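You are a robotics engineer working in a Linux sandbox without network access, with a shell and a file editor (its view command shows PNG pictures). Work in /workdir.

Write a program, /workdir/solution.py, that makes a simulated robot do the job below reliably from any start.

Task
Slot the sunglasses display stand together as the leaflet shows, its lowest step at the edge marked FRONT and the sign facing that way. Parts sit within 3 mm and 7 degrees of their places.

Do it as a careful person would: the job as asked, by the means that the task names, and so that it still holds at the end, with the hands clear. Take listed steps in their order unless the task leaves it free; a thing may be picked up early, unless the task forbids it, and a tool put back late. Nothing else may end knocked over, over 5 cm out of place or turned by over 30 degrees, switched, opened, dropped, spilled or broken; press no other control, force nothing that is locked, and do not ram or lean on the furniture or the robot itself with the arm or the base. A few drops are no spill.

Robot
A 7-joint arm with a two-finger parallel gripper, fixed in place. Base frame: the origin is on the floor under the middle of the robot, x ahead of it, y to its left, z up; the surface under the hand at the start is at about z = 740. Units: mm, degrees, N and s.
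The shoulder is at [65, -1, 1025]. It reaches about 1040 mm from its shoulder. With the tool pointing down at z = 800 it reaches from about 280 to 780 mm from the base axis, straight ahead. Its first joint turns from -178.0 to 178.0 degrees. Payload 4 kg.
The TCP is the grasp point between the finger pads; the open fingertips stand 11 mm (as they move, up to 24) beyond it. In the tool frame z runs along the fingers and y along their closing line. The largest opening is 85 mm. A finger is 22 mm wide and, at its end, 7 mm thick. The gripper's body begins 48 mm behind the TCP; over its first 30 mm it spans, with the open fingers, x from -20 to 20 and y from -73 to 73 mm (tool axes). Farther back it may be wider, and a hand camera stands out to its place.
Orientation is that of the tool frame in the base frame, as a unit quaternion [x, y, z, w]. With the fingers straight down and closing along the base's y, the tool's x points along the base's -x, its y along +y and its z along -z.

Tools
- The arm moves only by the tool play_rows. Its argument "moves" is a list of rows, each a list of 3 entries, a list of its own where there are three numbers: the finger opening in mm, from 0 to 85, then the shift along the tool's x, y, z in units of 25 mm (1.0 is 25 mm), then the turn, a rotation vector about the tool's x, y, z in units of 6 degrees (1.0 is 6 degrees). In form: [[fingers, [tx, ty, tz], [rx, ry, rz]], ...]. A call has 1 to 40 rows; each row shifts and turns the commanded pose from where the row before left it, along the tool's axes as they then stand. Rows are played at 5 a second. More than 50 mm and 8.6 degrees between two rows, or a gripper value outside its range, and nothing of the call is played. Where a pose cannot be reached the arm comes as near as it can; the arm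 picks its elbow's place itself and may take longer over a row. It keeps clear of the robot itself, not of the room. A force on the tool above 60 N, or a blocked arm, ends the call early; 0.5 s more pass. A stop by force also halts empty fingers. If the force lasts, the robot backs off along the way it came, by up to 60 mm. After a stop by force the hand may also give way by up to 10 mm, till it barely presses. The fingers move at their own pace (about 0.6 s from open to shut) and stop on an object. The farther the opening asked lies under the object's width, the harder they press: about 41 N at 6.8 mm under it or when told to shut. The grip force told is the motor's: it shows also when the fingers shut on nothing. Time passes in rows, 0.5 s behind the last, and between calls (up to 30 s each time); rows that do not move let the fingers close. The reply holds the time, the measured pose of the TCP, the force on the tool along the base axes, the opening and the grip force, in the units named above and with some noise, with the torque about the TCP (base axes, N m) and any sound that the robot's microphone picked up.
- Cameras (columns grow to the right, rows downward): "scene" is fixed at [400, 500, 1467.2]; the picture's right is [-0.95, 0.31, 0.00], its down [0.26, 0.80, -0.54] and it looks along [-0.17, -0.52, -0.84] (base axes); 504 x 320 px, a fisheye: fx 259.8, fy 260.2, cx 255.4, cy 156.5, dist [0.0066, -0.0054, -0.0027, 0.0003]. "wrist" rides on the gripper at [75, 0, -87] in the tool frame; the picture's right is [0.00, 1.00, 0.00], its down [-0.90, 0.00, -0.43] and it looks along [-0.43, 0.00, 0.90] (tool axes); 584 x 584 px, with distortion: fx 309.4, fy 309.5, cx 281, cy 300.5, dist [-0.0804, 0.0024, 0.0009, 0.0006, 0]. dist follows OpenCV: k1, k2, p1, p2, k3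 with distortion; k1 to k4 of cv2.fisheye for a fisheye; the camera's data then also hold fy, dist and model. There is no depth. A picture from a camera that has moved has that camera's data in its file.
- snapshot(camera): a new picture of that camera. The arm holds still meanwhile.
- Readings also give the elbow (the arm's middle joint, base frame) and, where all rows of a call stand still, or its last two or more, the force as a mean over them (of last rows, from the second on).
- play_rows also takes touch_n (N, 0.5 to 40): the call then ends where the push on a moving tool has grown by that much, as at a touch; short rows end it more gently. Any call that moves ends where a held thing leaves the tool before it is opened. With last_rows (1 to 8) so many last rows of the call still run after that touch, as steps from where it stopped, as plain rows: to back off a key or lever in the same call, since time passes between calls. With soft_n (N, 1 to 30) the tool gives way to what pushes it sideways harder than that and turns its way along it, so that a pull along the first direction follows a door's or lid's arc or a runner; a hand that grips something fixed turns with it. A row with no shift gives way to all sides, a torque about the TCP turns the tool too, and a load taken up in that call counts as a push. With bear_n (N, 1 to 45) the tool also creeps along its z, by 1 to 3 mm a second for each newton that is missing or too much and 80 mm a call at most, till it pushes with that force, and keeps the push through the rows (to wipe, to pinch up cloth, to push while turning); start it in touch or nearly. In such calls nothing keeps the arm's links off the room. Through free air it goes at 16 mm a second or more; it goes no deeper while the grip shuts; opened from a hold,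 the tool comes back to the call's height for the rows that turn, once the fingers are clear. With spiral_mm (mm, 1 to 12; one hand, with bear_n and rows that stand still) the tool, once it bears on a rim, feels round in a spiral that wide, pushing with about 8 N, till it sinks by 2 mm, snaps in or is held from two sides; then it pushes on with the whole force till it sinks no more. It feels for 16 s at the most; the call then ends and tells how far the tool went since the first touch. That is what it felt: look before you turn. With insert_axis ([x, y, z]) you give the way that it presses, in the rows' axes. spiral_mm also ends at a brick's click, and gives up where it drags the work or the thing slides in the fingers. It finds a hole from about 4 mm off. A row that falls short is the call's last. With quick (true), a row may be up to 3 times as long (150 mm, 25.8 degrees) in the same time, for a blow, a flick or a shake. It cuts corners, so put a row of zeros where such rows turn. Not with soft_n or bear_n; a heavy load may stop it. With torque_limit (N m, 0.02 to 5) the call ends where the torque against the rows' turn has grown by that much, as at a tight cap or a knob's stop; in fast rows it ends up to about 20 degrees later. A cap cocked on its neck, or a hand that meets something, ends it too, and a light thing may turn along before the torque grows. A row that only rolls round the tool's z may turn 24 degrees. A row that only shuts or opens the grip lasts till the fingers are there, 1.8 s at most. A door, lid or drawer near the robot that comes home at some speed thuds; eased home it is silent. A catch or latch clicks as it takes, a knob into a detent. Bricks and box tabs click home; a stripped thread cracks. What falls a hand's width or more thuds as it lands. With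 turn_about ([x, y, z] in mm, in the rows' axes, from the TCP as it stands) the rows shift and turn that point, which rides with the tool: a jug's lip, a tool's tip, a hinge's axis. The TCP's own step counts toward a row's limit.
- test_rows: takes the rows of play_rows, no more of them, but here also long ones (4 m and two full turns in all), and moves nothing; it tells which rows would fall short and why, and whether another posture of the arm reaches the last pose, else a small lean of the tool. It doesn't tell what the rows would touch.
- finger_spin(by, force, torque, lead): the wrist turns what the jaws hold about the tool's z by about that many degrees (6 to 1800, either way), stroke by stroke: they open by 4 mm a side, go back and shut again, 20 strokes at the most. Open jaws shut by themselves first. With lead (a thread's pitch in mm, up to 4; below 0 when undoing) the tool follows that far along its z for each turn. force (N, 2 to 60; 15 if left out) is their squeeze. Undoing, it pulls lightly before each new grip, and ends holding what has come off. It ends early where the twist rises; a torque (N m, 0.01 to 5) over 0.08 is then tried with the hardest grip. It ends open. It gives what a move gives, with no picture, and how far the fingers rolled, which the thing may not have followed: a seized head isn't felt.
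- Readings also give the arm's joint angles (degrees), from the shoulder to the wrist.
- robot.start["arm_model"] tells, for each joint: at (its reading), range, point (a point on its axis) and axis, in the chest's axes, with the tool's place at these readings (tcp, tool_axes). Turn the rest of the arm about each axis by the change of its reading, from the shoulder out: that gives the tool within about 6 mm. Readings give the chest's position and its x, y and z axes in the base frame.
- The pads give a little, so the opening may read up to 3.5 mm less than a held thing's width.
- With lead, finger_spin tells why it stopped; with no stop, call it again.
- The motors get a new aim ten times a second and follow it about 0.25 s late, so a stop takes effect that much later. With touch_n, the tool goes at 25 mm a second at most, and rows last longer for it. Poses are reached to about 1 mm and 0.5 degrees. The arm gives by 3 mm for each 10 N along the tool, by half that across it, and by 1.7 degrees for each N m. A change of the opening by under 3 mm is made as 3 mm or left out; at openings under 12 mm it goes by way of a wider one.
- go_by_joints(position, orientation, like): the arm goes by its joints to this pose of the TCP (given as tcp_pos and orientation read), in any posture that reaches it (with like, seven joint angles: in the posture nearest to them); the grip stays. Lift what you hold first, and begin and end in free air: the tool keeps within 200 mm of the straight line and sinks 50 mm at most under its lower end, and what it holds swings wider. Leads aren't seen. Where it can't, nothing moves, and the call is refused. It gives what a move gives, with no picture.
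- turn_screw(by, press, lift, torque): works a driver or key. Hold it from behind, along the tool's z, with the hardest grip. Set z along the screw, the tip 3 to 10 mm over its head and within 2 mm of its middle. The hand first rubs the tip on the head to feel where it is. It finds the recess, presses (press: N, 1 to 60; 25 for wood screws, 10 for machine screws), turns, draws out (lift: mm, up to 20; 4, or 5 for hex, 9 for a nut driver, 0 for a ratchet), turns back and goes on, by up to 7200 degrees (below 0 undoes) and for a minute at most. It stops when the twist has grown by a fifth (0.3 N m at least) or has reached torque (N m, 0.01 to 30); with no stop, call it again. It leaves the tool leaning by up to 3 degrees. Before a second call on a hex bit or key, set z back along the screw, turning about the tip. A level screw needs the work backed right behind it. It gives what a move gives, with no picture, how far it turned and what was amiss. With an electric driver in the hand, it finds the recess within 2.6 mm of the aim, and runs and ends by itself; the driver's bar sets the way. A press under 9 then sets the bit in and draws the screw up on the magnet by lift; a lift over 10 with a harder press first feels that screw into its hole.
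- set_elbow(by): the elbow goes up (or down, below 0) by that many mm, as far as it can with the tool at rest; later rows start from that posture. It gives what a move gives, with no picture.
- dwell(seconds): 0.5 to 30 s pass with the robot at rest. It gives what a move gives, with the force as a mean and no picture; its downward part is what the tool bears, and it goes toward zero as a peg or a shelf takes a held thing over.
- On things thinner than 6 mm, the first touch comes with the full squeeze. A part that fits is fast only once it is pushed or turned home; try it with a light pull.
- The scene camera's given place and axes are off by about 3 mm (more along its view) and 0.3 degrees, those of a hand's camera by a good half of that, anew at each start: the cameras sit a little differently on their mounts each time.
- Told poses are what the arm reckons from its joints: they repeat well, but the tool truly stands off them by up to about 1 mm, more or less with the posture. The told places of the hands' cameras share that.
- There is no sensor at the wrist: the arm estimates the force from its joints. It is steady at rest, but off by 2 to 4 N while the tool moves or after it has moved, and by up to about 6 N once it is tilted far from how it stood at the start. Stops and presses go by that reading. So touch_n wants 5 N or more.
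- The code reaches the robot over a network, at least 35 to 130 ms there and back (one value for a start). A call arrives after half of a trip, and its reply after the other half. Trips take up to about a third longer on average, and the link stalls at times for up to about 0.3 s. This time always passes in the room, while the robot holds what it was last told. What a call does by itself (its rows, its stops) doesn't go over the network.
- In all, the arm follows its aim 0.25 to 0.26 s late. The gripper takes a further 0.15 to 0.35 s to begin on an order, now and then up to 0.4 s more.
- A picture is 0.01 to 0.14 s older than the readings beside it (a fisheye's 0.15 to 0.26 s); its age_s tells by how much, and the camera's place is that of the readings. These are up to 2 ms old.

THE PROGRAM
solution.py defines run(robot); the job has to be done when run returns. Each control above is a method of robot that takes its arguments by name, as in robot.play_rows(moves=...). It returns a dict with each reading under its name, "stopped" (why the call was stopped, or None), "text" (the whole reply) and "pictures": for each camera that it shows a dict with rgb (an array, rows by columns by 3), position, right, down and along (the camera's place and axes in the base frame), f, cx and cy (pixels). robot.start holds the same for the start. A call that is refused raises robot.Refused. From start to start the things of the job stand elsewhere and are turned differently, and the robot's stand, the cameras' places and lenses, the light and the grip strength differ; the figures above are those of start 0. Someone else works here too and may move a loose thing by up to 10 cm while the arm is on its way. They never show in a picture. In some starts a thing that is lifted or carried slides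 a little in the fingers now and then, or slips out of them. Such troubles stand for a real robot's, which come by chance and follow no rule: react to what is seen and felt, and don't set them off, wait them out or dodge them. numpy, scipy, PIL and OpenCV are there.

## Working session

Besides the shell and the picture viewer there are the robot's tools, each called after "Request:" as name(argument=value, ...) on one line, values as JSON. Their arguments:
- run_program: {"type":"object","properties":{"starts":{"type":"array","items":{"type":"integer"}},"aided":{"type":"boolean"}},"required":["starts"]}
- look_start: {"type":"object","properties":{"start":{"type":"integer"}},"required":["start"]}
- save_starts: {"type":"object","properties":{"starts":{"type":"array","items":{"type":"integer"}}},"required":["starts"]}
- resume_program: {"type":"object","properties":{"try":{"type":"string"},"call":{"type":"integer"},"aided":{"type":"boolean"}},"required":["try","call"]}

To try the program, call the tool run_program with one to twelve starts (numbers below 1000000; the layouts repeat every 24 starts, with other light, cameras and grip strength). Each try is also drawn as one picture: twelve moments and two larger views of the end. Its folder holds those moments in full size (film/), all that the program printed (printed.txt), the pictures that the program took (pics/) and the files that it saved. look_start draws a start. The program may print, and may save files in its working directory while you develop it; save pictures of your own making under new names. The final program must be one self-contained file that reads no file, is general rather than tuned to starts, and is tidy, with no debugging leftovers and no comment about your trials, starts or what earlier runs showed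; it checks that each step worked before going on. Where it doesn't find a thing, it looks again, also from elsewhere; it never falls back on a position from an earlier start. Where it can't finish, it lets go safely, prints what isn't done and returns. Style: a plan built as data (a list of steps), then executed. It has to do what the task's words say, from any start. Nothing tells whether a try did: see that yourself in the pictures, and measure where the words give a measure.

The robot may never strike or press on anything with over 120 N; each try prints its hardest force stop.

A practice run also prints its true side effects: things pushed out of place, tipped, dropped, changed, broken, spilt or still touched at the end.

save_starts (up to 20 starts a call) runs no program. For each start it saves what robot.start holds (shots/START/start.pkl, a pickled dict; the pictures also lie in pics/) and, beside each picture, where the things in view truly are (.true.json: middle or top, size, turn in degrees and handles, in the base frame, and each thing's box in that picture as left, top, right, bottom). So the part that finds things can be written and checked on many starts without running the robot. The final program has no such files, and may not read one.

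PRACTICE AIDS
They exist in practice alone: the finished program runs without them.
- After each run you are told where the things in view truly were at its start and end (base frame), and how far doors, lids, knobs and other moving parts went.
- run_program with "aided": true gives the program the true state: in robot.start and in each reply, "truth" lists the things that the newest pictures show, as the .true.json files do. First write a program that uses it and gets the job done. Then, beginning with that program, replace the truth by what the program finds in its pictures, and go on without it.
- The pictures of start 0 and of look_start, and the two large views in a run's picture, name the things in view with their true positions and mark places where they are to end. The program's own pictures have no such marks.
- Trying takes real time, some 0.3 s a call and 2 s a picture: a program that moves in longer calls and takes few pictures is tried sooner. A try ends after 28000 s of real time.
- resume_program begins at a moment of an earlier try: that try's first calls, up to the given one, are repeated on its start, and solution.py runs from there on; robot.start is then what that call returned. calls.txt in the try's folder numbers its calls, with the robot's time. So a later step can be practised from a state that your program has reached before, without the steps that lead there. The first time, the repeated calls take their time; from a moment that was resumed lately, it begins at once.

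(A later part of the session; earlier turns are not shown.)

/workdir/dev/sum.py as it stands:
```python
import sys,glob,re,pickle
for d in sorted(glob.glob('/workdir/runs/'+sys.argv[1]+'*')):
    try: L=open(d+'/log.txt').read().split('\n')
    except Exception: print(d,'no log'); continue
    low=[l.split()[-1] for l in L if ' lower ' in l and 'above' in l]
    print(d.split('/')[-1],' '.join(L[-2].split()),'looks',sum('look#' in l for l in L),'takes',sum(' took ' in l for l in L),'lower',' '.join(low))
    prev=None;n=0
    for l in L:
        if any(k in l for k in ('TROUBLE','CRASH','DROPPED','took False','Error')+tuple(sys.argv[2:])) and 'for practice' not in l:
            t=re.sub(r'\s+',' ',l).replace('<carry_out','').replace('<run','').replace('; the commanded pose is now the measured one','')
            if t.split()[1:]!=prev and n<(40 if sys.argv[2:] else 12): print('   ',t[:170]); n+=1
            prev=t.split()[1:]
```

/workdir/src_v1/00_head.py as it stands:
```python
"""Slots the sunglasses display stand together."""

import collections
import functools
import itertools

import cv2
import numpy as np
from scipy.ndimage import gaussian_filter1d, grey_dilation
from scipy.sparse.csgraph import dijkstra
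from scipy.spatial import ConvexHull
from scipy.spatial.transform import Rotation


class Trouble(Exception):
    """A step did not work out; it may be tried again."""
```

Request:
run_program(starts=[0,12])

```text
start 0: the program ran to its end; ended at 440 s after 244 calls; force stops 0; side effects: none; picture: runs/014_start0/film.png
truly, at the start (base frame, mm): stepped side middle [103.0, 675.0, 838.0], turned -116.0 degrees; stepped side middle [138.0, 747.0, 838.0], turned -116.0 degrees; cross rail middle [519.0, 239.0, 767.0], turned -51.0 degrees; red nose rest middle [447.0, 171.0, 772.0], turned 33.0 degrees; cross rail middle [564.0, 275.0, 767.0], turned -51.0 degrees; yellow nose rest middle [722.0, 335.0, 750.0], turned 13.0 degrees; cross rail middle [609.0, 312.0, 767.0], turned -51.0 degrees; blue nose rest middle [501.0, 130.0, 772.0], turned -53.0 degrees; header sign middle [66.0, 598.0, 785.0], turned -26.0 degrees; display base middle [335.0, 484.0, 749.0], turned -45.0 degrees; left display stand parts board middle [101.0, 670.0, 757.0], turned -26.0 degrees
truly, at the end (base frame, mm): stepped side middle [285.0, 533.0, 832.0], turned -45.0 degrees; stepped side middle [385.0, 434.0, 832.0], turned -45.0 degrees; cross rail middle [295.0, 444.0, 786.0], turned -45.0 degrees; red nose rest middle [447.0, 171.0, 772.0], turned 33.0 degrees; cross rail middle [542.0, 265.0, 767.0], turned -51.0 degrees; yellow nose rest middle [722.0, 335.0, 750.0], turned 13.0 degrees; cross rail middle [609.0, 312.0, 767.0], turned -51.0 degrees; blue nose rest middle [501.0, 130.0, 772.0], turned -53.0 degrees; header sign middle [66.0, 598.0, 785.0], turned -26.0 degrees; display base middle [335.0, 484.0, 749.0], turned -45.0 degrees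; left display stand parts board middle [101.0, 670.0, 757.0], turned -26.0 degrees
right side: dropped for practice
middle rail: dropped for practice
middle rail: a rail is not in sight
middle rail: there is no place to look from
middle rail: a move was stopped in row 7: the arm was blocked (upper arm on something outside); the commanded pose is now the measured one
middle rail: the hand did not get to its place
middle rail: the hand did not get to its place
middle rail: the hand did not get to its place
middle rail: the hand did not get to its place
middle rail: the hand did not get to its place
Not done: middle rail, top rail, red nose rest, yellow nose rest, blue nose rest, sign

start 12: the program ran to its end; ended at 926 s after 537 calls; force stops 0; side effects: none; picture: runs/014_start12/film.png
truly, at the start (base frame, mm): stepped side middle [65.0, 721.0, 838.0], turned -113.0 degrees; stepped side middle [96.0, 794.0, 838.0], turned -113.0 degrees; cross rail middle [493.0, 229.0, 767.0], turned -53.0 degrees; red nose rest middle [659.0, 394.0, 750.0], turned -100.0 degrees; cross rail middle [539.0, 264.0, 767.0], turned -53.0 degrees; yellow nose rest middle [676.0, 329.0, 750.0], turned -151.0 degrees; cross rail middle [586.0, 298.0, 767.0], turned -53.0 degrees; blue nose rest middle [451.0, 416.0, 751.0], turned 141.0 degrees; header sign middle [31.0, 643.0, 785.0], turned -23.0 degrees; display base middle [335.0, 484.0, 749.0], turned -45.0 degrees; left display stand parts board middle [63.0, 716.0, 757.0], turned -23.0 degrees
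truly, at the end (base frame, mm): stepped side middle [286.0, 533.0, 832.0], turned -45.0 degrees; stepped side middle [385.0, 435.0, 832.0], turned -45.0 degrees; cross rail middle [296.0, 444.0, 786.0], turned -45.0 degrees; red nose rest middle [296.0, 444.0, 801.0], turned 135.0 degrees; cross rail middle [326.0, 475.0, 824.0], turned -45.0 degrees; yellow nose rest middle [326.0, 476.0, 839.0], turned 135.0 degrees; cross rail middle [357.0, 506.0, 862.0], turned -45.0 degrees; blue nose rest middle [358.0, 506.0, 877.0], turned -45.0 degrees; header sign middle [381.0, 531.0, 922.0], turned -45.0 degrees; display base middle [335.0, 484.0, 749.0], turned -45.0 degrees; right display stand parts board middle [509.0, 241.0, 751.0], turned -53.0 degrees; display stand leaflet middle [566.0, 663.0, 873.0], turned -42.0 degrees
right side: dropped for practice
middle rail: dropped for practice
sign: dropped for practice
The stand is built.
```

```bash
cd /workdir; python3 dev/sum.py 014 transfer "settle side" "settle rail" "settle sign" place_plate "NOT shown" | grep -v "nose rest\|left side\|lowest rail\|top rail" | cut -c1-190; grep -A3 "took True" runs/014_start12/log.txt >/dev/null; grep "  hold" runs/014_start12/log.txt | cut -c1-70 | tr '\n' ';'
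```

```text
014_start0 440.1 END 3 looks 58 takes 6 lower 1.2 11.7 11.7 11.5 0.1 0.2
     44.2 place_plate side 1.24 (array([103.5, 673.7, 836.2]), array([-0.01, -0.01, 1. ]))
     44.2 settle side True [103.5 673.7 836.2] up [-0.01 -0.01 1. ]
     71.7 transfer right side lean [25. 0.] > [25. 0.] w 24 40 tcp in part [ 66. -1. 162.] lift [ 0. 0. 32.] to stand [383. 433. 747.] up [0. 0. 1.]
     98.0 DROPPED at [400. 440. 955.] 0.90
     109.0 place_plate side 1.23 (array([350.6, 395.1, 844.3]), array([0.01, 0. , 1. ]))
     120.7 place_plate side 1.34 (array([350.4, 393.2, 842.5]), array([-0., 0., 1.]))
     120.7 settle side True [350.4 393.2 842.5] up [-0. 0. 1.]
     120.7 transfer right side lean [25. 0.] > [25. 0.] w 24 40 tcp in part [ 66. 1. 162.] lift [ 0. 0. 32.] to stand [384. 434. 747.] up [0. 0. 1.]
     212.6 place_plate rail 1.31 (array([563.5, 274.5, 767.5]), array([-0. , 0.01, 1. ]))
     212.6 settle rail True [563.5 274.5 767.5] up [-0. 0.01 1. ]
     212.6 transfer middle rail lean [ 6. -1.] > [6. 0.] w 6 18 tcp in part [-1. 0. 28.] lift [ 0. 0. 32.] to stand [326. 474. 809.] up [0. 0. 1.]
     230.0 DROPPED at [540. 265. 841.] 0.09
     255.6 place_plate rail 0.72 (array([271.7, 473.2, 857.5]), array([ 0.99, -0.06, 0.14]))
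     277.1 place_plate rail 0.73 (array([740.9, 53.5, 754.9]), array([-0.01, -0.42, 0.91]))
     277.1 slow place_plate 4.2
     303.5 place_plate rail 0.59 (array([527.4, 279.6, 768. ]), array([ 0.02, -0.01, -1. ]))
     303.5 slow place_plate 5.8
     303.5 TROUBLE advance a rail is not in sight
     333.7 place_plate rail 0.73 (array([273.1, 472.9, 862.1]), array([-0.97, -0.08, -0.22]))
     354.2 place_plate rail 0.83 (array([673.5, -12.9, 755.4]), array([0.03, 0.42, 0.91]))
     354.2 slow place_plate 4.0
     354.2 TROUBLE look_at<inspect_plate<inspect<study there is no place to look from
     374.7 place_plate rail 0.92 (array([271.8, 473.5, 860.9]), array([ 0.97, 0.06, -0.23]))
     386.6 place_plate rail 0.35 (array([128.5, 355.7, 828.1]), array([0.96, 0.02, 0.28]))
     386.6 settle rail False [271.8 473.5 860.9] up [ 0.97 0.06 -0.23]
     393.1 place_plate rail 1.05 (array([490.1, 316.9, 830.4]), array([-0.97, 0.23, 0.13]))
     393.1 settle rail True [490.1 316.9 830.4] up [-0.97 0.23 0.13]
     393.1 transfer middle rail lean [-35. -13.] > [48. 0.] w 6 18 tcp in part [35. 0. 32.] lift [-11. 19. 32.] to stand [326. 475. 809.] up [0. 0. 1.]
     402.0 took False
     410.8 place_plate rail 0.57 (array([384.1, 185.1, 829.5]), array([ 0.74, -0.49, -0.46]))
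     410.8 settle rail False [490.1 316.9 830.4] up [-0.97 0.23 0.13]
     419.9 TROUBLE move<follow<travel<look_at a move was stopped in row 7: the arm was blocked (upper arm on something outside)
     429.6 TROUBLE move<follow<travel<look_at the hand did not get to its place
014_start12 926.3 END 9 looks 112 takes 22 lower 1.3 2.1 0.3 0.9 0.2 -0.6 1.4 1.7 0.6 1.4 3.2 2.2 0.6 0.5
     61.6 transfer right side lean [25. 0.] > [25. 0.] w 24 40 tcp in part [ 66. -1. 162.] lift [ 0. 0. 32.] to stand [385. 435. 747.] up [0. 0. 1.]
     87.8 DROPPED at [407. 446. 979.] 0.90
     99.9 place_plate side 1.31 (array([357.7, 398.9, 844.4]), array([0., 0., 1.]))
     132.1 place_plate side 1.35 (array([357.9, 398.9, 844.1]), array([-0., -0., 1.]))
     132.1 settle side True [357.9 398.9 844.1] up [-0. -0. 1.]
     132.1 transfer right side lean [25. 0.] > [25. 0.] w 24 40 tcp in part [ 66. 1. 162.] lift [ 0. 0. 32.] to stand [385. 435. 747.] up [0. 0. 1.]
     199.7 place_plate rail 1.36 (array([540.1, 264.2, 765.7]), array([ 0. , -0.02, 1. ]))
     199.7 settle rail True [540.1 264.2 765.7] up [ 0. -0.02 1. ]
     199.7 transfer middle rail lean [0. 1.] > [0. 0.] w 6 18 tcp in part [ 0. 0. 28.] lift [ 0. 0. 32.] to stand [327. 475. 809.] up [0. 0. 1.]
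     208.2 took False
     219.2 place_plate rail 1.36 (array([540. , 264. , 766.5]), array([-0., -0., 1.]))
     219.2 settle rail True [540. 264. 766.5] up [-0. -0. 1.]
     219.2 transfer middle rail lean [ 6. -0.] > [6. 0.] w 6 18 tcp in part [ 1. -0. 28.] lift [ 0. 0. 32.] to stand [327. 475. 809.] up [0. 0. 1.]
     241.5 DROPPED at [425. 286. 902.] 0.49
     255.4 place_plate rail 0.39 (array([280.7, 473.5, 866. ]), array([ 0.98, 0.02, -0.19]))
     273.8 place_plate rail 0.99 (array([404.7, 317.2, 772.6]), array([ 0.14, -0.02, -0.99]))
     273.8 slow place_plate 4.7
     294.6 place_plate rail 1.45 (array([427.8, 286.1, 767.6]), array([-0.01, 0.01, 1. ]))
     294.6 settle rail True [427.8 286.1 767.6] up [-0.01 0.01 1. ]
     294.6 transfer middle rail lean [0. 0.] > [0. 0.] w 6 18 tcp in part [-0. -0. 28.] lift [-22. 0. 32.] to stand [326. 476. 809.] up [0. 0. 1.]
     562.5 took False
     706.9 place_plate sign 1.36 (array([ 33. , 643.5, 784.9]), array([0. , 0.01, 1. ]))
     706.9 settle sign True [ 33. 643.5 784.9] up [0. 0.01 1. ]
     706.9 transfer sign lean [6. 0.] > [6. 0.] w 6 18 tcp in part [ 1. -0. 61.] lift [ 19. -11. 32.] to stand [382. 530. 889.] up [0. 0. 1.]
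     719.4 took False
     731.7 place_plate sign 1.37 (array([ 33. , 643.5, 785.3]), array([0. , 0.01, 1. ]))
     731.7 settle sign True [ 33. 643.5 785.3] up [0. 0.01 1. ]
     731.7 transfer sign lean [ 6. -1.] > [6. 0.] w 6 18 tcp in part [-1. 0. 61.] lift [ 19. -11. 32.] to stand [382. 530. 889.] up [0. 0. 1.]
  52.6   hold [ 0.28  0.33 -1.6 ] [-0.14  0.5  -0.22]; 149.0   hold [ 0.78  0.75 -2.06] [0.26 0.09 0.71]; 180.0   hold [-0.39  0.36 -0.1 ] [0.48 0.74 0.06]; 310.4   hold [-0.06  0.45 -0.02] [ 0.24  0.03 -0.1 ]; 343.8   hold [-0.01  0.42 -0.06] [0.7  0.12 0.07]; 394.5   hold [-0.12  0.93 -0.12] [-0.12 -0.82  0.19]; 432.4   hold [ 0.01  0.13 -1.13] [-0.16  1.35  0.01]; 462.2   hold [ 0.87  0.44 -1.15] [ 0.02 -0.85  0.01]; 496.5   hold [-0.3   0.4  -0.24] [-0.05 -0.66  0.03]; 535.6   hold [-0.44  0.3  -0.7 ] [-0.52  1.03  0.1 ]; 602.6   hold [ 1.44  0.39 -2.72] [0.   1.14 0.23]; 639.7   hold [-0.02  0.41  0.08] [0.09 1.31 0.44]; 688.8   hold [-0.09  0.17 -0.04] [-0.29 -0.47  0.07]; 876.6   hold [-0.01  0.78 -0.01] [0.42 0.18 0.23];
```

```bash
cd /workdir; ls; ls src dev runs; wc -l src/*.py; cat dev/mk.sh; cat dev/debug.py
```

```text
dev
pics
runs
shots
solution.py
src
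src_v1
start0
dev:
a.png
armmodel.py
b.png
debug.py
exp1.py
exp2.py
explib.py
falltest.py
leaf.py
leaf0.png
leaf1.png
leaf2.png
leaf3.png
leaf4.png
leaf5.png
leaf6.png
lib.py
m.py
mk.sh
mont.py
plantest.py
rect.py
s.py
scene_a.png
scene_b.png
sum.py
t.py
wrist_a.png
wrist_b.png

runs:
002_start1
004_start22
005_start2
006_start22
007_start22
008_start22
008_start46
009_start22
010_start22
011_start22
012_start22
013_start0
013_start12
013_start14
013_start5
013_start7
013_start8
014_start0
014_start12

src:
00_head.py
10_geometry.py
20_kit.py
30_vision.py
35_finding.py
40_arm.py
45_plan.py
50_scene.py
55_moves.py
60_survey.py
70_job.py
   19 src/00_head.py
  188 src/10_geometry.py
  168 src/20_kit.py
  192 src/30_vision.py
  218 src/35_finding.py
  140 src/40_arm.py
   94 src/45_plan.py
  175 src/50_scene.py
  193 src/55_moves.py
  361 src/60_survey.py
  223 src/70_job.py
 1971 total
#!/bin/bash
# mk.sh [final | drop indices, e.g. 0 3 8] [upto=N]
cd /workdir
python3 - "$@" <<'Q'
import glob,sys
s='\n\n\n'.join(open(f).read().strip('\n') for f in sorted(glob.glob('src/*.py')))+'\n'
if 'final' not in sys.argv:
    s+='\n_DROPS=%r\n'%[int(a) for a in sys.argv[1:] if a.isdigit()]
    s+=''.join('PLAN_%s\n'%a for a in sys.argv[1:] if '=' in a)+open('dev/debug.py').read()
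open('solution.py','w').write(s); compile(s,'solution.py','exec'); print(len(s.split('\n')),'lines')
Q


# ================= development wrapper (not part of the final program)
import pickle, sys, time, traceback
np.set_printoptions(precision=2,suppress=True,linewidth=200)
_LOG=[]; _SHOTS=[]; _B=[None]
_NAMES={id(v):k for k,v in list(globals().items()) if isinstance(v,Shape)}
def _who(d=2,n=3):
    out=[]; f=sys._getframe(d)
    while f and len(out)<n:
        if not f.f_code.co_name.startswith(('_','<')): out.append(f.f_code.co_name)
        f=f.f_back
    return '<'.join(out)
def _log(*a): _LOG.append(f"{_B[0].arm.reading['clock'] if _B[0] else 0:6.1f} "+' '.join(str(x) for x in a))
def _wrap(cls,name,after,before=None):
    old=getattr(cls,name)
    def _new(self,*a,**k):
        if before: before(self,*a,**k)
        t=time.process_time(); r=old(self,*a,**k); t=time.process_time()-t
        after(self,r,*a,**k)
        if t>3: _log('  slow',name,round(t,1))
        return r
    setattr(cls,name,_new)
def _a_look(self,v):
    sc=_B[0].scene; v.index=len(_SHOTS)
    th=[(_NAMES[id(t.shape)],t.place,t.kind.name if t.kind else '',t in sc.loose) for t in [*sc.fixtures.values(),*sc.loose,*sc.built.values()]]
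    _SHOTS.append(dict(tag=_who(),rgb=v.rgb.astype('u1'),camera=v.camera,tool=v.tool,opening=v.opening,things=th,load=(_NAMES[id(sc.load.shape)],sc.load.hold) if sc.load else None,truth=_T[0],extent=sc.table_extent))
    _log(f'look#{v.index}',_who())
_T=[None]
_wrap(Arm,'look',_a_look)
def _a_play(self,r,poses,**o):
    rd=self.reading
    if r or o or _who(2,4).count('lower') or rd.get('sound') or 'sound' in rd['text']:
        _log('  play',_who(2,3),len(poses),(r or '')[:70],'z %.1f'%self.tool[2,3],'aim %.1f'%poses[-1][2,3],'F',rd['force'],'w',self.opening,rd['finger_force'],[l for l in rd['text'].split('\n') if 'sound' in l or 'heard' in l])
_wrap(Arm,'play',_a_play)
_wrap(Arm,'grip',lambda s,r,o:_log('  grip',o,'->',s.opening,s.reading['finger_force']))
def _a_move(s,r,*a,**k):
    if abs(s.reading['joint angles'][2])>45: _log('  q3',s.reading['joint angles'][2],s.elbow,_who())
_wrap(Arm,'move',_a_move)
_wrap(Arm,'follow',lambda s,r,p:_log('  went',len(p),s.tool[:3,3].round(),'q',np.round(s.reading['joint angles']),'w',s.opening))
_wrap(Surveyor,'measure',lambda s,m,things,views,*a,**k:_who(2,1) not in ('settle_rest','place_plate') and _log('  fit',_who(2,1),_NAMES[id(things[0].shape)],len(things),m.values,round(m.points),round(m.share,2),round(m.worst,2),'ok' if m.good else 'BAD'))
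_wrap(Surveyor,'calibrate',lambda s,r:_log('  calib',s.arm.correction[:3,3],turn_of(s.arm.correction),s.scene.base.place[:3,3],round(yaw_of(s.scene.base.place[:,0]),1)))
_wrap(Surveyor,'survey',lambda s,r:_log('  survey',[(n,t.place[:2,3].round().tolist(),round(yaw_of(t.place[:,0]))) for n,t in s.scene.fixtures.items()][2:],[(t.kind.name,t.middle.round().tolist()) for t in s.scene.loose],s.scene.table_extent.round().ravel()))
_wrap(Surveyor,'settle_rest',lambda s,r,rest,b:_log('  settle',rest.kind.name,r,rest.middle.round(1),'up',rest.place[2,:3]))
_wrap(Surveyor,'settle_plate',lambda s,r,rest,b:_log('  settle',rest.kind.name,r,rest.middle.round(1),'up',rest.place[2,:3]))
_wrap(Surveyor,'place_plate',lambda s,r,p,v,g:_log('  place_plate',p.kind.name,round(r,2),None if p.place is None else (p.middle.round(1),p.place[2,:3])))
_wrap(Surveyor,'shows_home',lambda s,r,p,v:r or _log('  NOT shown home',p.step.name,len(v)))
_wrap(Scene,'path',lambda *a,**k:None)
def _a_tr(s,r,part,step):
    if not r: return _log('no transfer',step.name)
    g,lift,spot=r
    _log('transfer',step.name,'lean',np.round(leans_of(part.place@g.hand)),'>',np.round(leans_of(spot.place@g.hand)),'w',g.width,g.opening,'tcp in part',g.hand[:3,3].round(),'lift',lift.round(),'to','stand' if spot.step else 'holder' if spot.entry else 'table',spot.place[:3,3].round(),'up',spot.place[2,:3].round(1))
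_wrap(Planner,'transfer',_a_tr)
_wrap(Builder,'take',lambda s,r,*a:_log('  took',r))
_H=[None]
def _a_hold(s,r,part,v):
    e=part.hold@inverse(_H[0]); c=pose(10*Z); e=inverse(c)@e@c; _log('  hold',e[:3,3],turn_of(e))
_wrap(Builder,'measure_hold',_a_hold,lambda s,part,v:_H.__setitem__(0,part.hold))
_fit=fit
def fit(*a,**k):
    r=_fit(*a,**k)
    if 'measure_hold' in _who(1,2): _log('  fit hold',r[1].values,round(r[1].points),round(r[1].share,2),round(r[1].worst,2))
    return r
_wrap(Builder,'lower',lambda s,r,home:_log('  lower',r,'above home %.1f'%(s.arm.tool[2,3]-home[2,3])))
_wrap(Builder,'accept',lambda s,r,part,step:_log('DONE',step.name))
_wrap(Builder,'__init__',lambda s,r,robot:_B.__setitem__(0,s))
if 'PLAN_upto' in globals():
    _co=Builder.carry_out; Builder.carry_out=lambda s,plan:_co(s,plan[:PLAN_upto])
_follow=Arm.follow
def _dropping(self,path):
    b=_B[0]; k=len(b.scene.built)
    if b.scene.load and k in _DROPS:
        _DROPS.remove(k); r=np.random.default_rng(int(abs(self.tool[0,3]*1000))%100000+k)
        pts=[self.aim]+path; L=np.cumsum([0]+[gap(a,c)[0] for a,c in zip(pts,pts[1:])]); u=r.uniform(0.05,1)*L[-1]; i=np.searchsorted(L,u)
        at=between(pts[i-1],pts[i],(u-L[i-1])/(L[i]-L[i-1])); _follow(self,path[:i-1]+[at])
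        self.grip(min(b.scene.load.grasp.width+14,85)); self.grip(0); _log('DROPPED at',self.tool[:3,3].round(),'%.2f'%(u/L[-1])); raise Trouble('dropped for practice')
    _follow(self,path)
Arm.follow=_dropping
_ti=Trouble.__init__
def _tinit(self,*a): _ti(self,*a); _log('TROUBLE',_who(2,4),*a)
Trouble.__init__=_tinit
_run=run
def run(robot):
    snap=robot.snapshot
    def _snap(**k):
        r=snap(**k); _T[0]=r.get('truth'); return r
    robot.snapshot=_snap
    try: _run(robot)
    except BaseException: _log('CRASH',traceback.format_exc()); raise
    finally:
        _log('END',len(_B[0].scene.built))
        open('log.txt','w').write('\n'.join(_LOG)+'\n'); pickle.dump(_SHOTS,open('shots.pkl','wb'))
```

```bash
cd /workdir; cat src/00_head.py src/10_geometry.py src/20_kit.py src/30_vision.py
```

```text
"""Slots the sunglasses display stand together."""

import collections
import contextlib
import functools
import itertools

import cv2
import numpy as np
from scipy.ndimage import gaussian_filter1d, grey_dilation
from scipy.sparse.csgraph import dijkstra
from scipy.spatial import ConvexHull
from scipy.spatial.transform import Rotation


class Trouble(Exception):
    """A step did not work out; it may be tried again."""


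# ---------------------------------------------------------------- poses

X, Y, Z = np.eye(3)


def pose(shift=(0, 0, 0), turn=(0, 0, 0)):
    """A 4 x 4 pose from a shift (mm) and a rotation vector (degrees)."""
    out = np.eye(4)
    out[:3, :3] = cv2.Rodrigues(np.radians(np.array(turn, float)))[0]
    out[:3, 3] = shift
    return out


def flat(x, y, z, yaw=0.0):
    return pose((x, y, z), (0, 0, yaw))


HALF_TURN = flat(0, 0, 0, 180)


def pose_of(axes, origin):
    out = np.eye(4)
    out[:3, :3] = axes
    out[:3, 3] = origin
    return out


def inverse(frame):
    return pose_of(frame[:3, :3].T, -frame[:3, :3].T @ frame[:3, 3])


def apply(frame, points):
    return np.asarray(points, float) @ frame[:3, :3].T + frame[:3, 3]


def turn_of(frame):
    return Rotation.from_matrix(frame[:3, :3]).as_rotvec(degrees=True)


def yaw_of(vector):
    return float(np.degrees(np.arctan2(vector[1], vector[0])))


def heading(yaw):
    return np.array([np.cos(np.radians(yaw)), np.sin(np.radians(yaw)), 0.0])


def wrap(angle):
    return (angle + 180.0) % 360.0 - 180.0


def unit(vector):
    return np.asarray(vector, float) / np.linalg.norm(vector)


def shifted(frame, shift):
    """The frame moved along the robot's base axes."""
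    return pose_of(frame[:3, :3], frame[:3, 3] + shift)


def gap(one, other):
    """Distance (mm) and angle (degrees) between two poses."""
    step = inverse(one) @ other
    return np.linalg.norm(step[:3, 3]), np.linalg.norm(turn_of(step))


def between(one, other, share):
    turn = turn_of(inverse(one) @ other) * share
    return shifted(one @ pose(turn=turn), (other[:3, 3] - one[:3, 3]) * share)


def hand_pose(position, yaw, lean=0.0):
    """Fingers down, camera toward yaw; lean swings the fingertips toward the camera's side."""
    return flat(*position, yaw) @ pose(turn=(180, 0, 0)) @ pose(turn=(0, lean, 0))


# ---------------------------------------------------------------- shapes

def box(xs, ys, zs):
    """A convex solid as its corners."""
    return np.array(list(itertools.product(xs, ys, zs)), float)


def prism(outline, half):
    """A convex solid from an outline in x and z, half thick to either side."""
    return np.array([(x, y, z) for x, z in outline for y in (-half, half)], float)


def mirrored(outline):
    return list(outline) + [(-x, z) for x, z in reversed(outline)]


def ring(points):
    return list(zip(points, list(points[1:]) + [points[0]]))


def arc(centre, radius, first, last, steps=4):
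    angles = np.radians(np.linspace(first, last, steps + 1))
    return [(centre[0] + radius * np.cos(a), centre[1] + radius * np.sin(a)) for a in angles]


def plate_edges(outline, half, across=()):
    """The edges round both faces of a plate, and those across it at the given corners."""
    rims = [ring([(x, y, z) for x, z in outline]) for y in (-half, half)]
    return rims[0] + rims[1] + [((x, -half, z), (x, half, z)) for x, z in across]


class Shape:
    """A rigid thing: points along the edges that a camera sees, and convex solids."""

    def __init__(self, edges, solids, spacing=3.0):
        points, tangents = [np.zeros((0, 3))], [np.zeros((0, 3))]
        for first, last in np.array(edges, float).reshape(-1, 2, 3):
            length = np.linalg.norm(last - first)
            if length > 3.5:
                count = max(int(length / spacing), 4 if length > 5.5 else 1)
                along = 1.3 + (length - 2.6) * (np.arange(count) + 0.5) / count
                points.append(first + np.outer(along, unit(last - first)))
                tangents.append(np.tile(unit(last - first), (count, 1)))
        self.points, self.tangents = np.vstack(points), np.vstack(tangents)
        self.solids = solids
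        faces = [np.unique(ConvexHull(s).equations.round(6), axis=0) for s in solids]
        most = max(len(f) for f in faces)
        self.faces = np.array([np.vstack([f] + [f[:1]] * (most - len(f))) for f in faces])
        self.corners = np.vstack(solids)
        self.low, self.high = self.corners.min(0), self.corners.max(0)
        self.middle = (self.low + self.high) / 2
        self.radius = np.linalg.norm(self.corners - self.middle, axis=1).max()

    def skin(self):
        """Points along the edges of the solids."""
        points = [self.corners]
        for solid, faces in zip(self.solids, self.faces):
            on = np.abs(solid @ faces[:, :3].T + faces[:, 3]) < 1e-2
            on = on[:, np.unique(faces, axis=0, return_index=True)[1]]
            for i, j in itertools.combinations(range(len(solid)), 2):
                if (on[i] & on[j]).sum() > 1:
                    length = np.linalg.norm(solid[i] - solid[j])
                    points.append(np.linspace(solid[i], solid[j], min(int(length / 5), 30) + 2)[1:-1])
        return np.vstack(points)

    def nearness(self, points, limit):
        """The least distance of any of the points from the shape, up to the limit."""
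        near = points[((points > self.low - limit) & (points < self.high + limit)).all(1)]
        return min(self.distance(near).min(), limit) if len(near) else limit

    def heights(self, points):
        return np.tensordot(points, self.faces[..., :3], (-1, -1)) + self.faces[..., 3]

    def distance(self, points):
        """How far points lie outside the shape, at least; below 0 inside."""
        return self.heights(points).max(-1).min(-1)

    def hides(self, points, eye, margin):
        """Which points are hidden from the eye by the shape, grown by the margin."""
        start, end = self.heights(points) - margin, self.heights(eye) - margin
        cut = start / np.where(np.abs(start - end) < 1e-9, 1e-9, start - end)
        enters = np.where(start > 0, np.where(end > 0, 2.0, cut), 0.0).max(-1)
        leaves = np.where((end > 0) & (start <= 0), cut, 1.0).min(-1)
        return (enters < leaves).any(-1)


class Plate(Shape):
    """A flat shape in x and z, with points spread evenly over its face."""

    def __init__(self, outline, half, across, solids, holes=()):
        rims = [edge for hole in holes for edge in plate_edges(hole, half)]
        super().__init__(plate_edges(outline, half, across) + rims, solids)
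        counts = np.arange(170) + 0.5
        spread = np.c_[counts / len(counts), np.full(len(counts), 0.5), counts * 0.618034 % 1]
        contours = [np.array(contour, np.float32) for contour in (outline, *holes)]
        self.face = np.array([
            (x, y, z) for x, y, z in self.low + spread * (self.high - self.low)
            if sum(cv2.pointPolygonTest(contour, (x, z), False) > 0 for contour in contours) == 1])


def clearance(shape, place, others, limit, least=-np.inf):
    """The room between a shape and other things (shape, pose), exact between least and limit."""
    for other, where in others:
        if limit < least:
            break
        relative = inverse(where) @ place
        middle = apply(relative, shape.middle)
        if np.linalg.norm(middle - middle.clip(other.low, other.high)) < shape.radius + limit:
            limit = other.nearness(apply(relative, shape.skin), limit)
            limit = shape.nearness(apply(inverse(relative), other.skin), limit)
    return limit
# ---------------------------------------------------------------- the kit
# Each part's frame has x along its length, y through its thickness, z up from its foot.

TABLE_Z = 740.0
HALF = 3.0
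BASE_TOP = 18.0
BOARD_TOP = 12.0
SPAN = 70.0
TAB = 13.2
STEPS = ((-78, -56, 53.5), (-34, -12, 91.5), (10, 32, 129.5), (54, 66, 171.5))
NOTCH_HALF = 3.6
SIDE_NOTCH = 14.0
CROSS_NOTCH = 16.0
SEAT = 22.0
REST_SLOT = 12.0
SIDE_FOOT = 6.6
CROSS_FOOT = -29.1

# A holder on a parts board: two pairs of blocks at -x and x, along a slot at y.
Holder = collections.namedtuple("Holder", "x y half height")
RAIL_HOLDERS = [Holder(50, y, 7, 10) for y in (-20, 38, 96)]
SIDE_HOLDERS = [Holder(45, y, 12, 22) for y in (5, 85)]
SIGN_HOLDERS = [Holder(50, -80, 7, 10)]


def make_base():
    corners = ((93, 76), (-93, 76), (-93, -76), (93, -76))
    outline = [p for k, c in enumerate(corners) for p in arc(c, 12, 90 * k, 90 * k + 90)]
    edges = ring([(x, y, BASE_TOP) for x, y in outline])
    for x, y in itertools.product((-SPAN, SPAN), (-45, 45)):
        edges += ring([(x + 3.6 * i, y + 18.7 * j, BASE_TOP)
                       for i, j in ((-1, -1), (1, -1), (1, 1), (-1, 1))])
    return Shape(edges, [box((-105, 105), (-88, 88), (0, BASE_TOP))], 4.0)


def make_side():
    outline, across, solids = [], [], []
    ends = [first for first, _, _ in STEPS[1:]] + [78]
    for (first, notch, top), last in zip(STEPS, ends):
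        floor, left, right = top - SIDE_NOTCH, notch - NOTCH_HALF, notch + NOTCH_HALF
        outline += [(first, top), (left - 1, top), (left, top - 3), (left, floor),
                    (right, floor), (right, top - 3), (right + 1, top), (last, top)]
        across += [(first, top), (left - 1, top), (right + 1, top)]
        solids += [box((first, left), (-HALF, HALF), (TAB, top)),
                   box((right, min(last + 1, 78)), (-HALF, HALF), (TAB, top)),
                   box((first, 78), (-HALF, HALF), (TAB, floor))]
    foot = [(78, TAB), (63, TAB), (63, 3), (61, 0), (29, 0), (27, 3), (27, TAB)]
    solids += [box((x - 18, x + 18), (-HALF, HALF), (0, TAB + 1)) for x in (-45, 45)]
    return Plate(outline + mirrored(foot), HALF, across + [(78, STEPS[-1][2])], solids,
                 [arc((36, 61), 20, 0, 360, 18)[:-1]])


def make_cross(height, radius, seat):
    """A rail or the sign: a plate with two notches from below, and a seat on top or none."""
    left, right = SPAN - NOTCH_HALF, SPAN + NOTCH_HALF
    half = [(left - 1, 0), (left, 3), (left, CROSS_NOTCH), (right, CROSS_NOTCH), (right, 3),
            (right + 1, 0)] + arc((92 - radius, radius), radius, -90, 0, 2)
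    half += arc((92 - radius, height - radius), radius, 0, 90, 3)
    across = [(92 - 0.03 * radius, height - 0.8 * radius)]
    if seat:
        half += [(13, height), (12, height - 2), (12, SEAT)]
        across += [(13, height)]
    top = [(92, height - radius), (92 - radius, height)]
    solids = [box((-left, left), (-HALF, HALF), (0, SEAT if seat else height))]
    for way in (-1, 1):
        inner = 12 if seat else 0
        solids += [prism([(way * x, z) for x, z in piece], HALF) for piece in (
            [(inner, height), (inner, CROSS_NOTCH), (92, CROSS_NOTCH)] + top,
            [(right, 0), (92 - radius, 0), (92, radius), (92, CROSS_NOTCH + 1), (right, CROSS_NOTCH + 1)])]
    return Plate(mirrored(half), HALF, mirrored(across), solids)


def make_rest():
    """A slotted block under a wedge that overhangs it a little; its two gables are flat."""
    half = [(10.2, 0), (10.2, 17.5), (10.9, 19.2), (4, 38.7), (2.8, 39.8)]
    edges = plate_edges(mirrored(half), 9.75, mirrored([(10.8, 18.6), (3.5, 39.5)]))
    slot = mirrored([(9.75, 0), (3.9, 0), (3.4, 2), (3.4, REST_SLOT)])
    for x in (-10.2, 10.2):
        points = [(x, y, z) for y, z in slot]
        edges += list(zip(points, points[1:]))
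    return Shape(edges, [prism(mirrored(half[:2] + [(10.2, 20)]), 9.75),
                         prism(mirrored([(10.3, 17.7)] + half[2:]), 9.75)], 2.0)


def make_board(holders):
    """A parts board with blocks that hold plates upright."""
    def rim(xs, ys, z):
        return ring([(xs[i], ys[j], z) for i, j in ((0, 0), (1, 0), (1, 1), (0, 1))])

    solids = [box((-125, 125), (-125, 125), (0, BOARD_TOP))]
    edges = rim((-125, 125), (-125, 125), BOARD_TOP)
    for (x, y, half, height), i, j in itertools.product(holders, (-1, 1), (-1, 1)):
        xs, ys = (i * x - half, i * x + half), (y + j * 3.6, y + j * 11.6)
        solids.append(box(xs, ys, (BOARD_TOP, BOARD_TOP + height)))
        edges += rim(xs, ys, BOARD_TOP + height)
    return Shape(edges, solids, 5.0)


def make_leaflet():
    """A folded sheet that stands like a tent; its frame lies in the middle of its front foot."""
    front = ring([(-210, 0, 0), (210, 0, 0), (210, 96, 265), (-210, 96, 265)])
    tent = [(x, y, z) for x in (-210, 210) for y, z in ((0, 0), (96, 265), (193, 0))]
    return Shape(front, [np.array(tent, float)], 8.0)


def stance(shape, turn):
    """The pose in which a shape, so turned, rests on a level with its middle over the origin."""
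    turned = pose(turn=turn)
    x, y, _ = apply(turned, shape.middle)
    return shifted(turned, (-x, -y, -apply(turned, shape.corners)[:, 2].min()))


LEAFLET = make_leaflet()
BASE = make_base()
SIDE = make_side()
RAIL = make_cross(30, 3, seat=True)
SIGN = make_cross(66, 5, seat=False)
REST = make_rest()
REST_STANCES = [stance(REST, turn) for turn in ((0, 0, 0), (90, 0, 0), (0, 90, 0), (0, 109, 0))]
RAIL_BOARD = make_board(RAIL_HOLDERS)
SIDE_BOARD = make_board(SIGN_HOLDERS + SIDE_HOLDERS)


# ---------------------------------------------------------------- the hand

MOUNT = pose_of(Rotation.from_matrix([[0, -0.9027, -0.4302], [1, 0, 0], [0, -0.4302, 0.9027]])
                .as_matrix(), (74.7, 1.55, -88.3))
PAD_LENGTH = 37.5


def fingertip(opening):
    """How far the fingertips stand beyond the TCP."""
    return min(np.sqrt(57.15 ** 2 - (opening / 2 - 4.9) ** 2) - 32.1, 24.0)


@functools.cache
def hand_shape(opening):
    """The fingers, their links and the palm, with the rims of the pads as edges."""
    inner, tip = opening / 2, fingertip(opening)
    edges, solids = [], [box((-20, 20), (-40, 40), (-80, -48))]
    for way in (-1, 1):
        def piece(half, outline):
            return np.array([(x, way * y, z) for x in (-half, half) for y, z in outline])

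        root = tip - PAD_LENGTH
        solids += [
            piece(11, [(inner, tip), (inner + 7, tip), (inner + 7, root), (inner, root)]),
            piece(8, [(inner, tip - 3), (inner + 12, tip - 3), (inner + 16, root), (inner, root)]),
            piece(19.5, [(inner + 1, root - 2), (inner + 15, root), (19, -70), (5, -70)]),
            piece(14, [(inner + 4, root), (inner + 30, root - 6), (inner + 33, root - 14),
                       (62 + inner / 4, -78), (10, -78)])]
        edges += ring([(x, way * inner, z) for x, z in ((11, root), (11, tip), (-11, tip), (-11, root))])
    return Shape(edges, solids, 2.0)


def drum(radius, zs):
    return np.array([(x, y, z) for x, y in arc((0, 0), radius, 0, 360, 10)[:-1] for z in zs])


HAND_BULK = [drum(43, (-78, -150)), drum(50, (-150, -350)),
             apply(MOUNT, box((-26, 26), (-26, 26), (-34, 4))),
             box((30, 85), (-26, 26), (-150, -105)), box((30, 90), (-52, 52), (-215, -150))]


@functools.cache
def hand_hull(opening):
    """The whole hand, with its camera and the wrist behind it."""
    return Shape([], hand_shape(opening).solids + HAND_BULK)
# ---------------------------------------------------------------- pictures

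class View:
    """A picture, its lens and the camera's pose."""

    def __init__(self, picture, tool=None, opening=None):
        self.rgb = np.asarray(picture["rgb"], np.float32)
        axes = np.column_stack([picture[k] for k in ("right", "down", "along")])
        self.told = pose_of(Rotation.from_matrix(axes).as_matrix(), picture["position"])
        self.camera = self.told
        self.focal = np.array([picture["f"], picture.get("fy", picture["f"])])
        self.centre = np.array([picture["cx"], picture["cy"]])
        self.dist = np.array(picture["dist"], float)
        self.fisheye = picture.get("model") == "fisheye"
        self.tool, self.opening = tool, opening

    @property
    def eye(self):
        return self.camera[:3, 3]

    def lens(self, local):
        """Pixels of points given in the camera's frame."""
        x, y, z = np.moveaxis(local, -1, 0)
        if self.fisheye:
            radius = np.hypot(x, y) + 1e-9
            angle = np.arctan2(radius, z)
            gain = angle * np.polyval(np.r_[self.dist[::-1], 1], angle ** 2) / radius
            u, v, ahead = x * gain, y * gain, angle < 1.5
        else:
            k1, k2, p1, p2, k3 = self.dist
            x, y = x / np.maximum(z, 1e-3), y / np.maximum(z, 1e-3)
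            r2 = x * x + y * y
            gain = 1 + r2 * (k1 + r2 * (k2 + r2 * k3))
            u = x * gain + 2 * p1 * x * y + p2 * (r2 + 2 * x * x)
            v = y * gain + 2 * p2 * x * y + p1 * (r2 + 2 * y * y)
            ahead = (z > 1) & (r2 < 3.2)
        return np.where(ahead[..., None], np.stack([u, v], -1) * self.focal + self.centre, -1e4)

    def project(self, points):
        return self.lens(apply(inverse(self.camera), points))

    def rays(self, pixels):
        """Unit directions, in base axes, through pixels of the wrist camera."""
        matrix = np.array([[self.focal[0], 0, self.centre[0]],
                           [0, self.focal[1], self.centre[1]], [0, 0, 1]])
        plain = cv2.undistortPoints(np.asarray(pixels, float).reshape(-1, 1, 2), matrix, self.dist)
        local = np.c_[plain[:, 0], np.ones(len(plain))]
        return local / np.linalg.norm(local, axis=1, keepdims=True) @ self.camera[:3, :3].T

    def on_level(self, pixels, z):
        rays = self.rays(pixels)
        return self.eye + rays * ((z - self.eye[2]) / np.minimum(rays[:, 2], -1e-3))[:, None]

    def inside(self, pixels, border=3):
        size = np.array(self.rgb.shape[1::-1])
        return ((pixels > border) & (pixels < size - 1 - border)).all(-1)

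    def sample(self, image, pixels, beyond=None):
        """Values of an image at pixels, which are an array of rows by columns by 2."""
        border = cv2.BORDER_REPLICATE if beyond is None else cv2.BORDER_CONSTANT
        return cv2.remap(image, pixels.astype(np.float32), None, cv2.INTER_LINEAR,
                         borderMode=border, borderValue=beyond or 0)

    def unhidden(self, points, others):
        """Which points lie in the picture, clear of the other things (shape, pose, margin)."""
        seen = self.inside(self.project(points))
        for shape, place, margin in others:
            if seen.any():
                back = inverse(place)
                seen[seen] = ~shape.hides(apply(back, points[seen]), apply(back, self.eye), margin)
        return seen


# ---------------------------------------------------------------- fitting shapes to edges

PROFILE_STEP = 0.5
FAINTEST_EDGE = 3.5


class Trace:
    """The edges that a view shows near those of a shape at a supposed pose."""

    def __init__(self, view, shape, place, others, reach):
        seen = view.unhidden(apply(place, shape.points), [(shape, place, -0.15)] + others)
        self.view, self.points = view, shape.points[seen]
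        if not seen.any():
            return
        self.pixels = view.project(apply(place, self.points))
        along = view.project(apply(place, self.points + 0.5 * shape.tangents[seen])) - self.pixels
        length = np.linalg.norm(along, axis=1, keepdims=True) + 1e-9
        along /= length
        self.normals = along[:, ::-1] * (1, -1)
        self.weights = np.minimum(length[:, 0] / 0.35, 1.0)
        self.offsets = np.arange(-reach, reach + 0.01, PROFILE_STEP)
        line = self.pixels[:, None] + self.offsets[:, None] * self.normals[:, None]
        strips = [view.sample(view.rgb, line + k * along[:, None]) for k in (-1.5, 0.0, 1.5)]
        slope = gaussian_filter1d(sum(strips) / 3, 1.5, axis=1, order=1, mode="nearest")
        self.slope = np.linalg.norm(slope, axis=2) / PROFILE_STEP
        sideways = gaussian_filter1d(strips[2] - strips[0], 1.5, axis=1, mode="nearest") / 3
        left, mid, right = self.slope[:, :-2], self.slope[:, 1:-1], self.slope[:, 2:]
        peak = (mid > left) & (mid >= right) & (mid > FAINTEST_EDGE)
        peak &= np.linalg.norm(sideways, axis=2)[:, 1:-1] < 0.6 * mid + 1.0
        vertex = 0.5 * (left - right) / np.minimum(left - 2 * mid + right, -1e-6)
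        self.peaks = np.where(peak, self.offsets[1:-1] + vertex * PROFILE_STEP, 1e3)
        self.strength = np.where(peak, mid / (mid + 8.0), 0.0)

    def moves(self, local):
        """How far each point moves across its edge with the shape at this pose to the camera."""
        return ((self.view.lens(apply(local, self.points)) - self.pixels) * self.normals).sum(1)

    def nearest(self, moves):
        index = np.abs(self.peaks - moves[:, None]).argmin(1)[:, None]
        found = np.take_along_axis(self.peaks, index, 1)[:, 0]
        return found - moves, np.take_along_axis(self.strength, index, 1)[:, 0] * self.weights

    def scores(self, moves, blur):
        """For rows of moves, how well the points would lie on edges."""
        size = 2 * int(2.5 * blur / PROFILE_STEP) + 1
        bell = ((np.arange(size) - size // 2) * PROFILE_STEP / blur) ** 2 / 2
        table = np.exp(grey_dilation(np.log(self.strength + 1e-4), structure=-bell[None]))
        table = np.pad(table * self.weights[:, None], ((0, 0), (1, 1)))
        index = np.rint((moves - self.offsets[0]) / PROFILE_STEP).astype(int)
        return table[np.arange(len(table)), index.clip(0, table.shape[1] - 1)].sum(1)


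class Match:
    """The outcome of a fit: its values, the edge points in view and the share of them that matched.

    worst is that share among the edges that tell of a shift in the least supported direction.
    """

    def __init__(self, values, points=0, share=0.0, worst=0.0):
        self.values, self.points, self.share, self.worst = values, points, share, worst
        self.good = False


def align(sights, model, doubt, search=True):
    """Finds the values that lay shapes on the edges in pictures.

    sights lists (view, shape, other things); model(values) gives each shape's pose to its
    camera; doubt is the standard deviation of each value about zero. The first three are a shift.
    """
    doubt = np.asarray(doubt, float)
    free = np.flatnonzero(doubt > 0)
    values, random = np.zeros(len(doubt)), np.random.default_rng(0)

    def trace(reach):
        traces = [Trace(view, shape, view.camera @ local, others, reach)
                  for (view, shape, others), local in zip(sights, model(values))]
        used = [i for i, t in enumerate(traces) if len(t.points)]

        def moves(at):
            locals_ = model(at)
            return [traces[i].moves(locals_[i]) for i in used]

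        nudged = [moves(values + 1e-3 * doubt * (np.arange(len(doubt)) == k)) for k in free]
        slopes = [np.column_stack(column) / 1e-3 for column in zip(*nudged)]
        return [traces[i] for i in used], slopes, moves

    for width in (1.0, 0.3) if search else ():
        traces, slopes, _ = trace(2)
        if not traces:
            return Match(values)
        sway = width * np.percentile(np.linalg.norm(np.vstack(slopes), axis=1), 80)
        traces, slopes, _ = trace(np.clip(np.ceil(3 * sway) + 4, 6, 70))
        best = np.zeros((1, len(free)))
        for scatter in (1.0, 0.45, 0.2, 0.1):
            tried = np.repeat(best, 1200 // len(best), axis=0)
            tried = np.vstack([best, tried + random.normal(0, width * scatter, tried.shape)])
            blur = max(0.9, 0.35 * sway * scatter)
            score = sum(t.scores(tried @ s.T, blur) for t, s in zip(traces, slopes))
            score = score * (1 - 0.01 * ((tried + values[free] / doubt[free]) ** 2).sum(1))
            best = tried[np.argsort(-score)[:20]]
        values[free] += best[0] * doubt[free]

    for widths in ((2.0, 1.4, 1.0), (1.0, 0.7, 0.6, 0.6)):
        traces, slopes, moves = trace(6)
        if not traces:
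            return Match(values)
        slope = np.vstack(slopes)
        for width in widths:
            miss, weight = np.hstack([t.nearest(m) for t, m in zip(traces, moves(values))])
            weight = weight * np.exp(-0.5 * (miss / (1.5 * width)) ** 2)
            known = slope.T @ (slope * weight[:, None]) + np.eye(len(free))
            step = np.linalg.solve(known, slope.T @ (weight * miss) - values[free] / doubt[free])
            values[free] += step * doubt[free]
    counts, matched = np.hstack([t.weights for t in traces]), np.abs(miss) < 1.2
    shifts = (slope / doubt[free])[:, free < 3]
    shifts /= np.sqrt((shifts ** 2).sum(1).mean())
    told, possible = (shifts.T @ (shifts * w[:, None]) + np.eye(shifts.shape[1]) for w in (counts * matched, counts))
    worst = np.linalg.eigvals(np.linalg.solve(possible, told)).real.min()
    return Match(values, counts.sum(), counts[matched].sum() / counts.sum(), worst)
```

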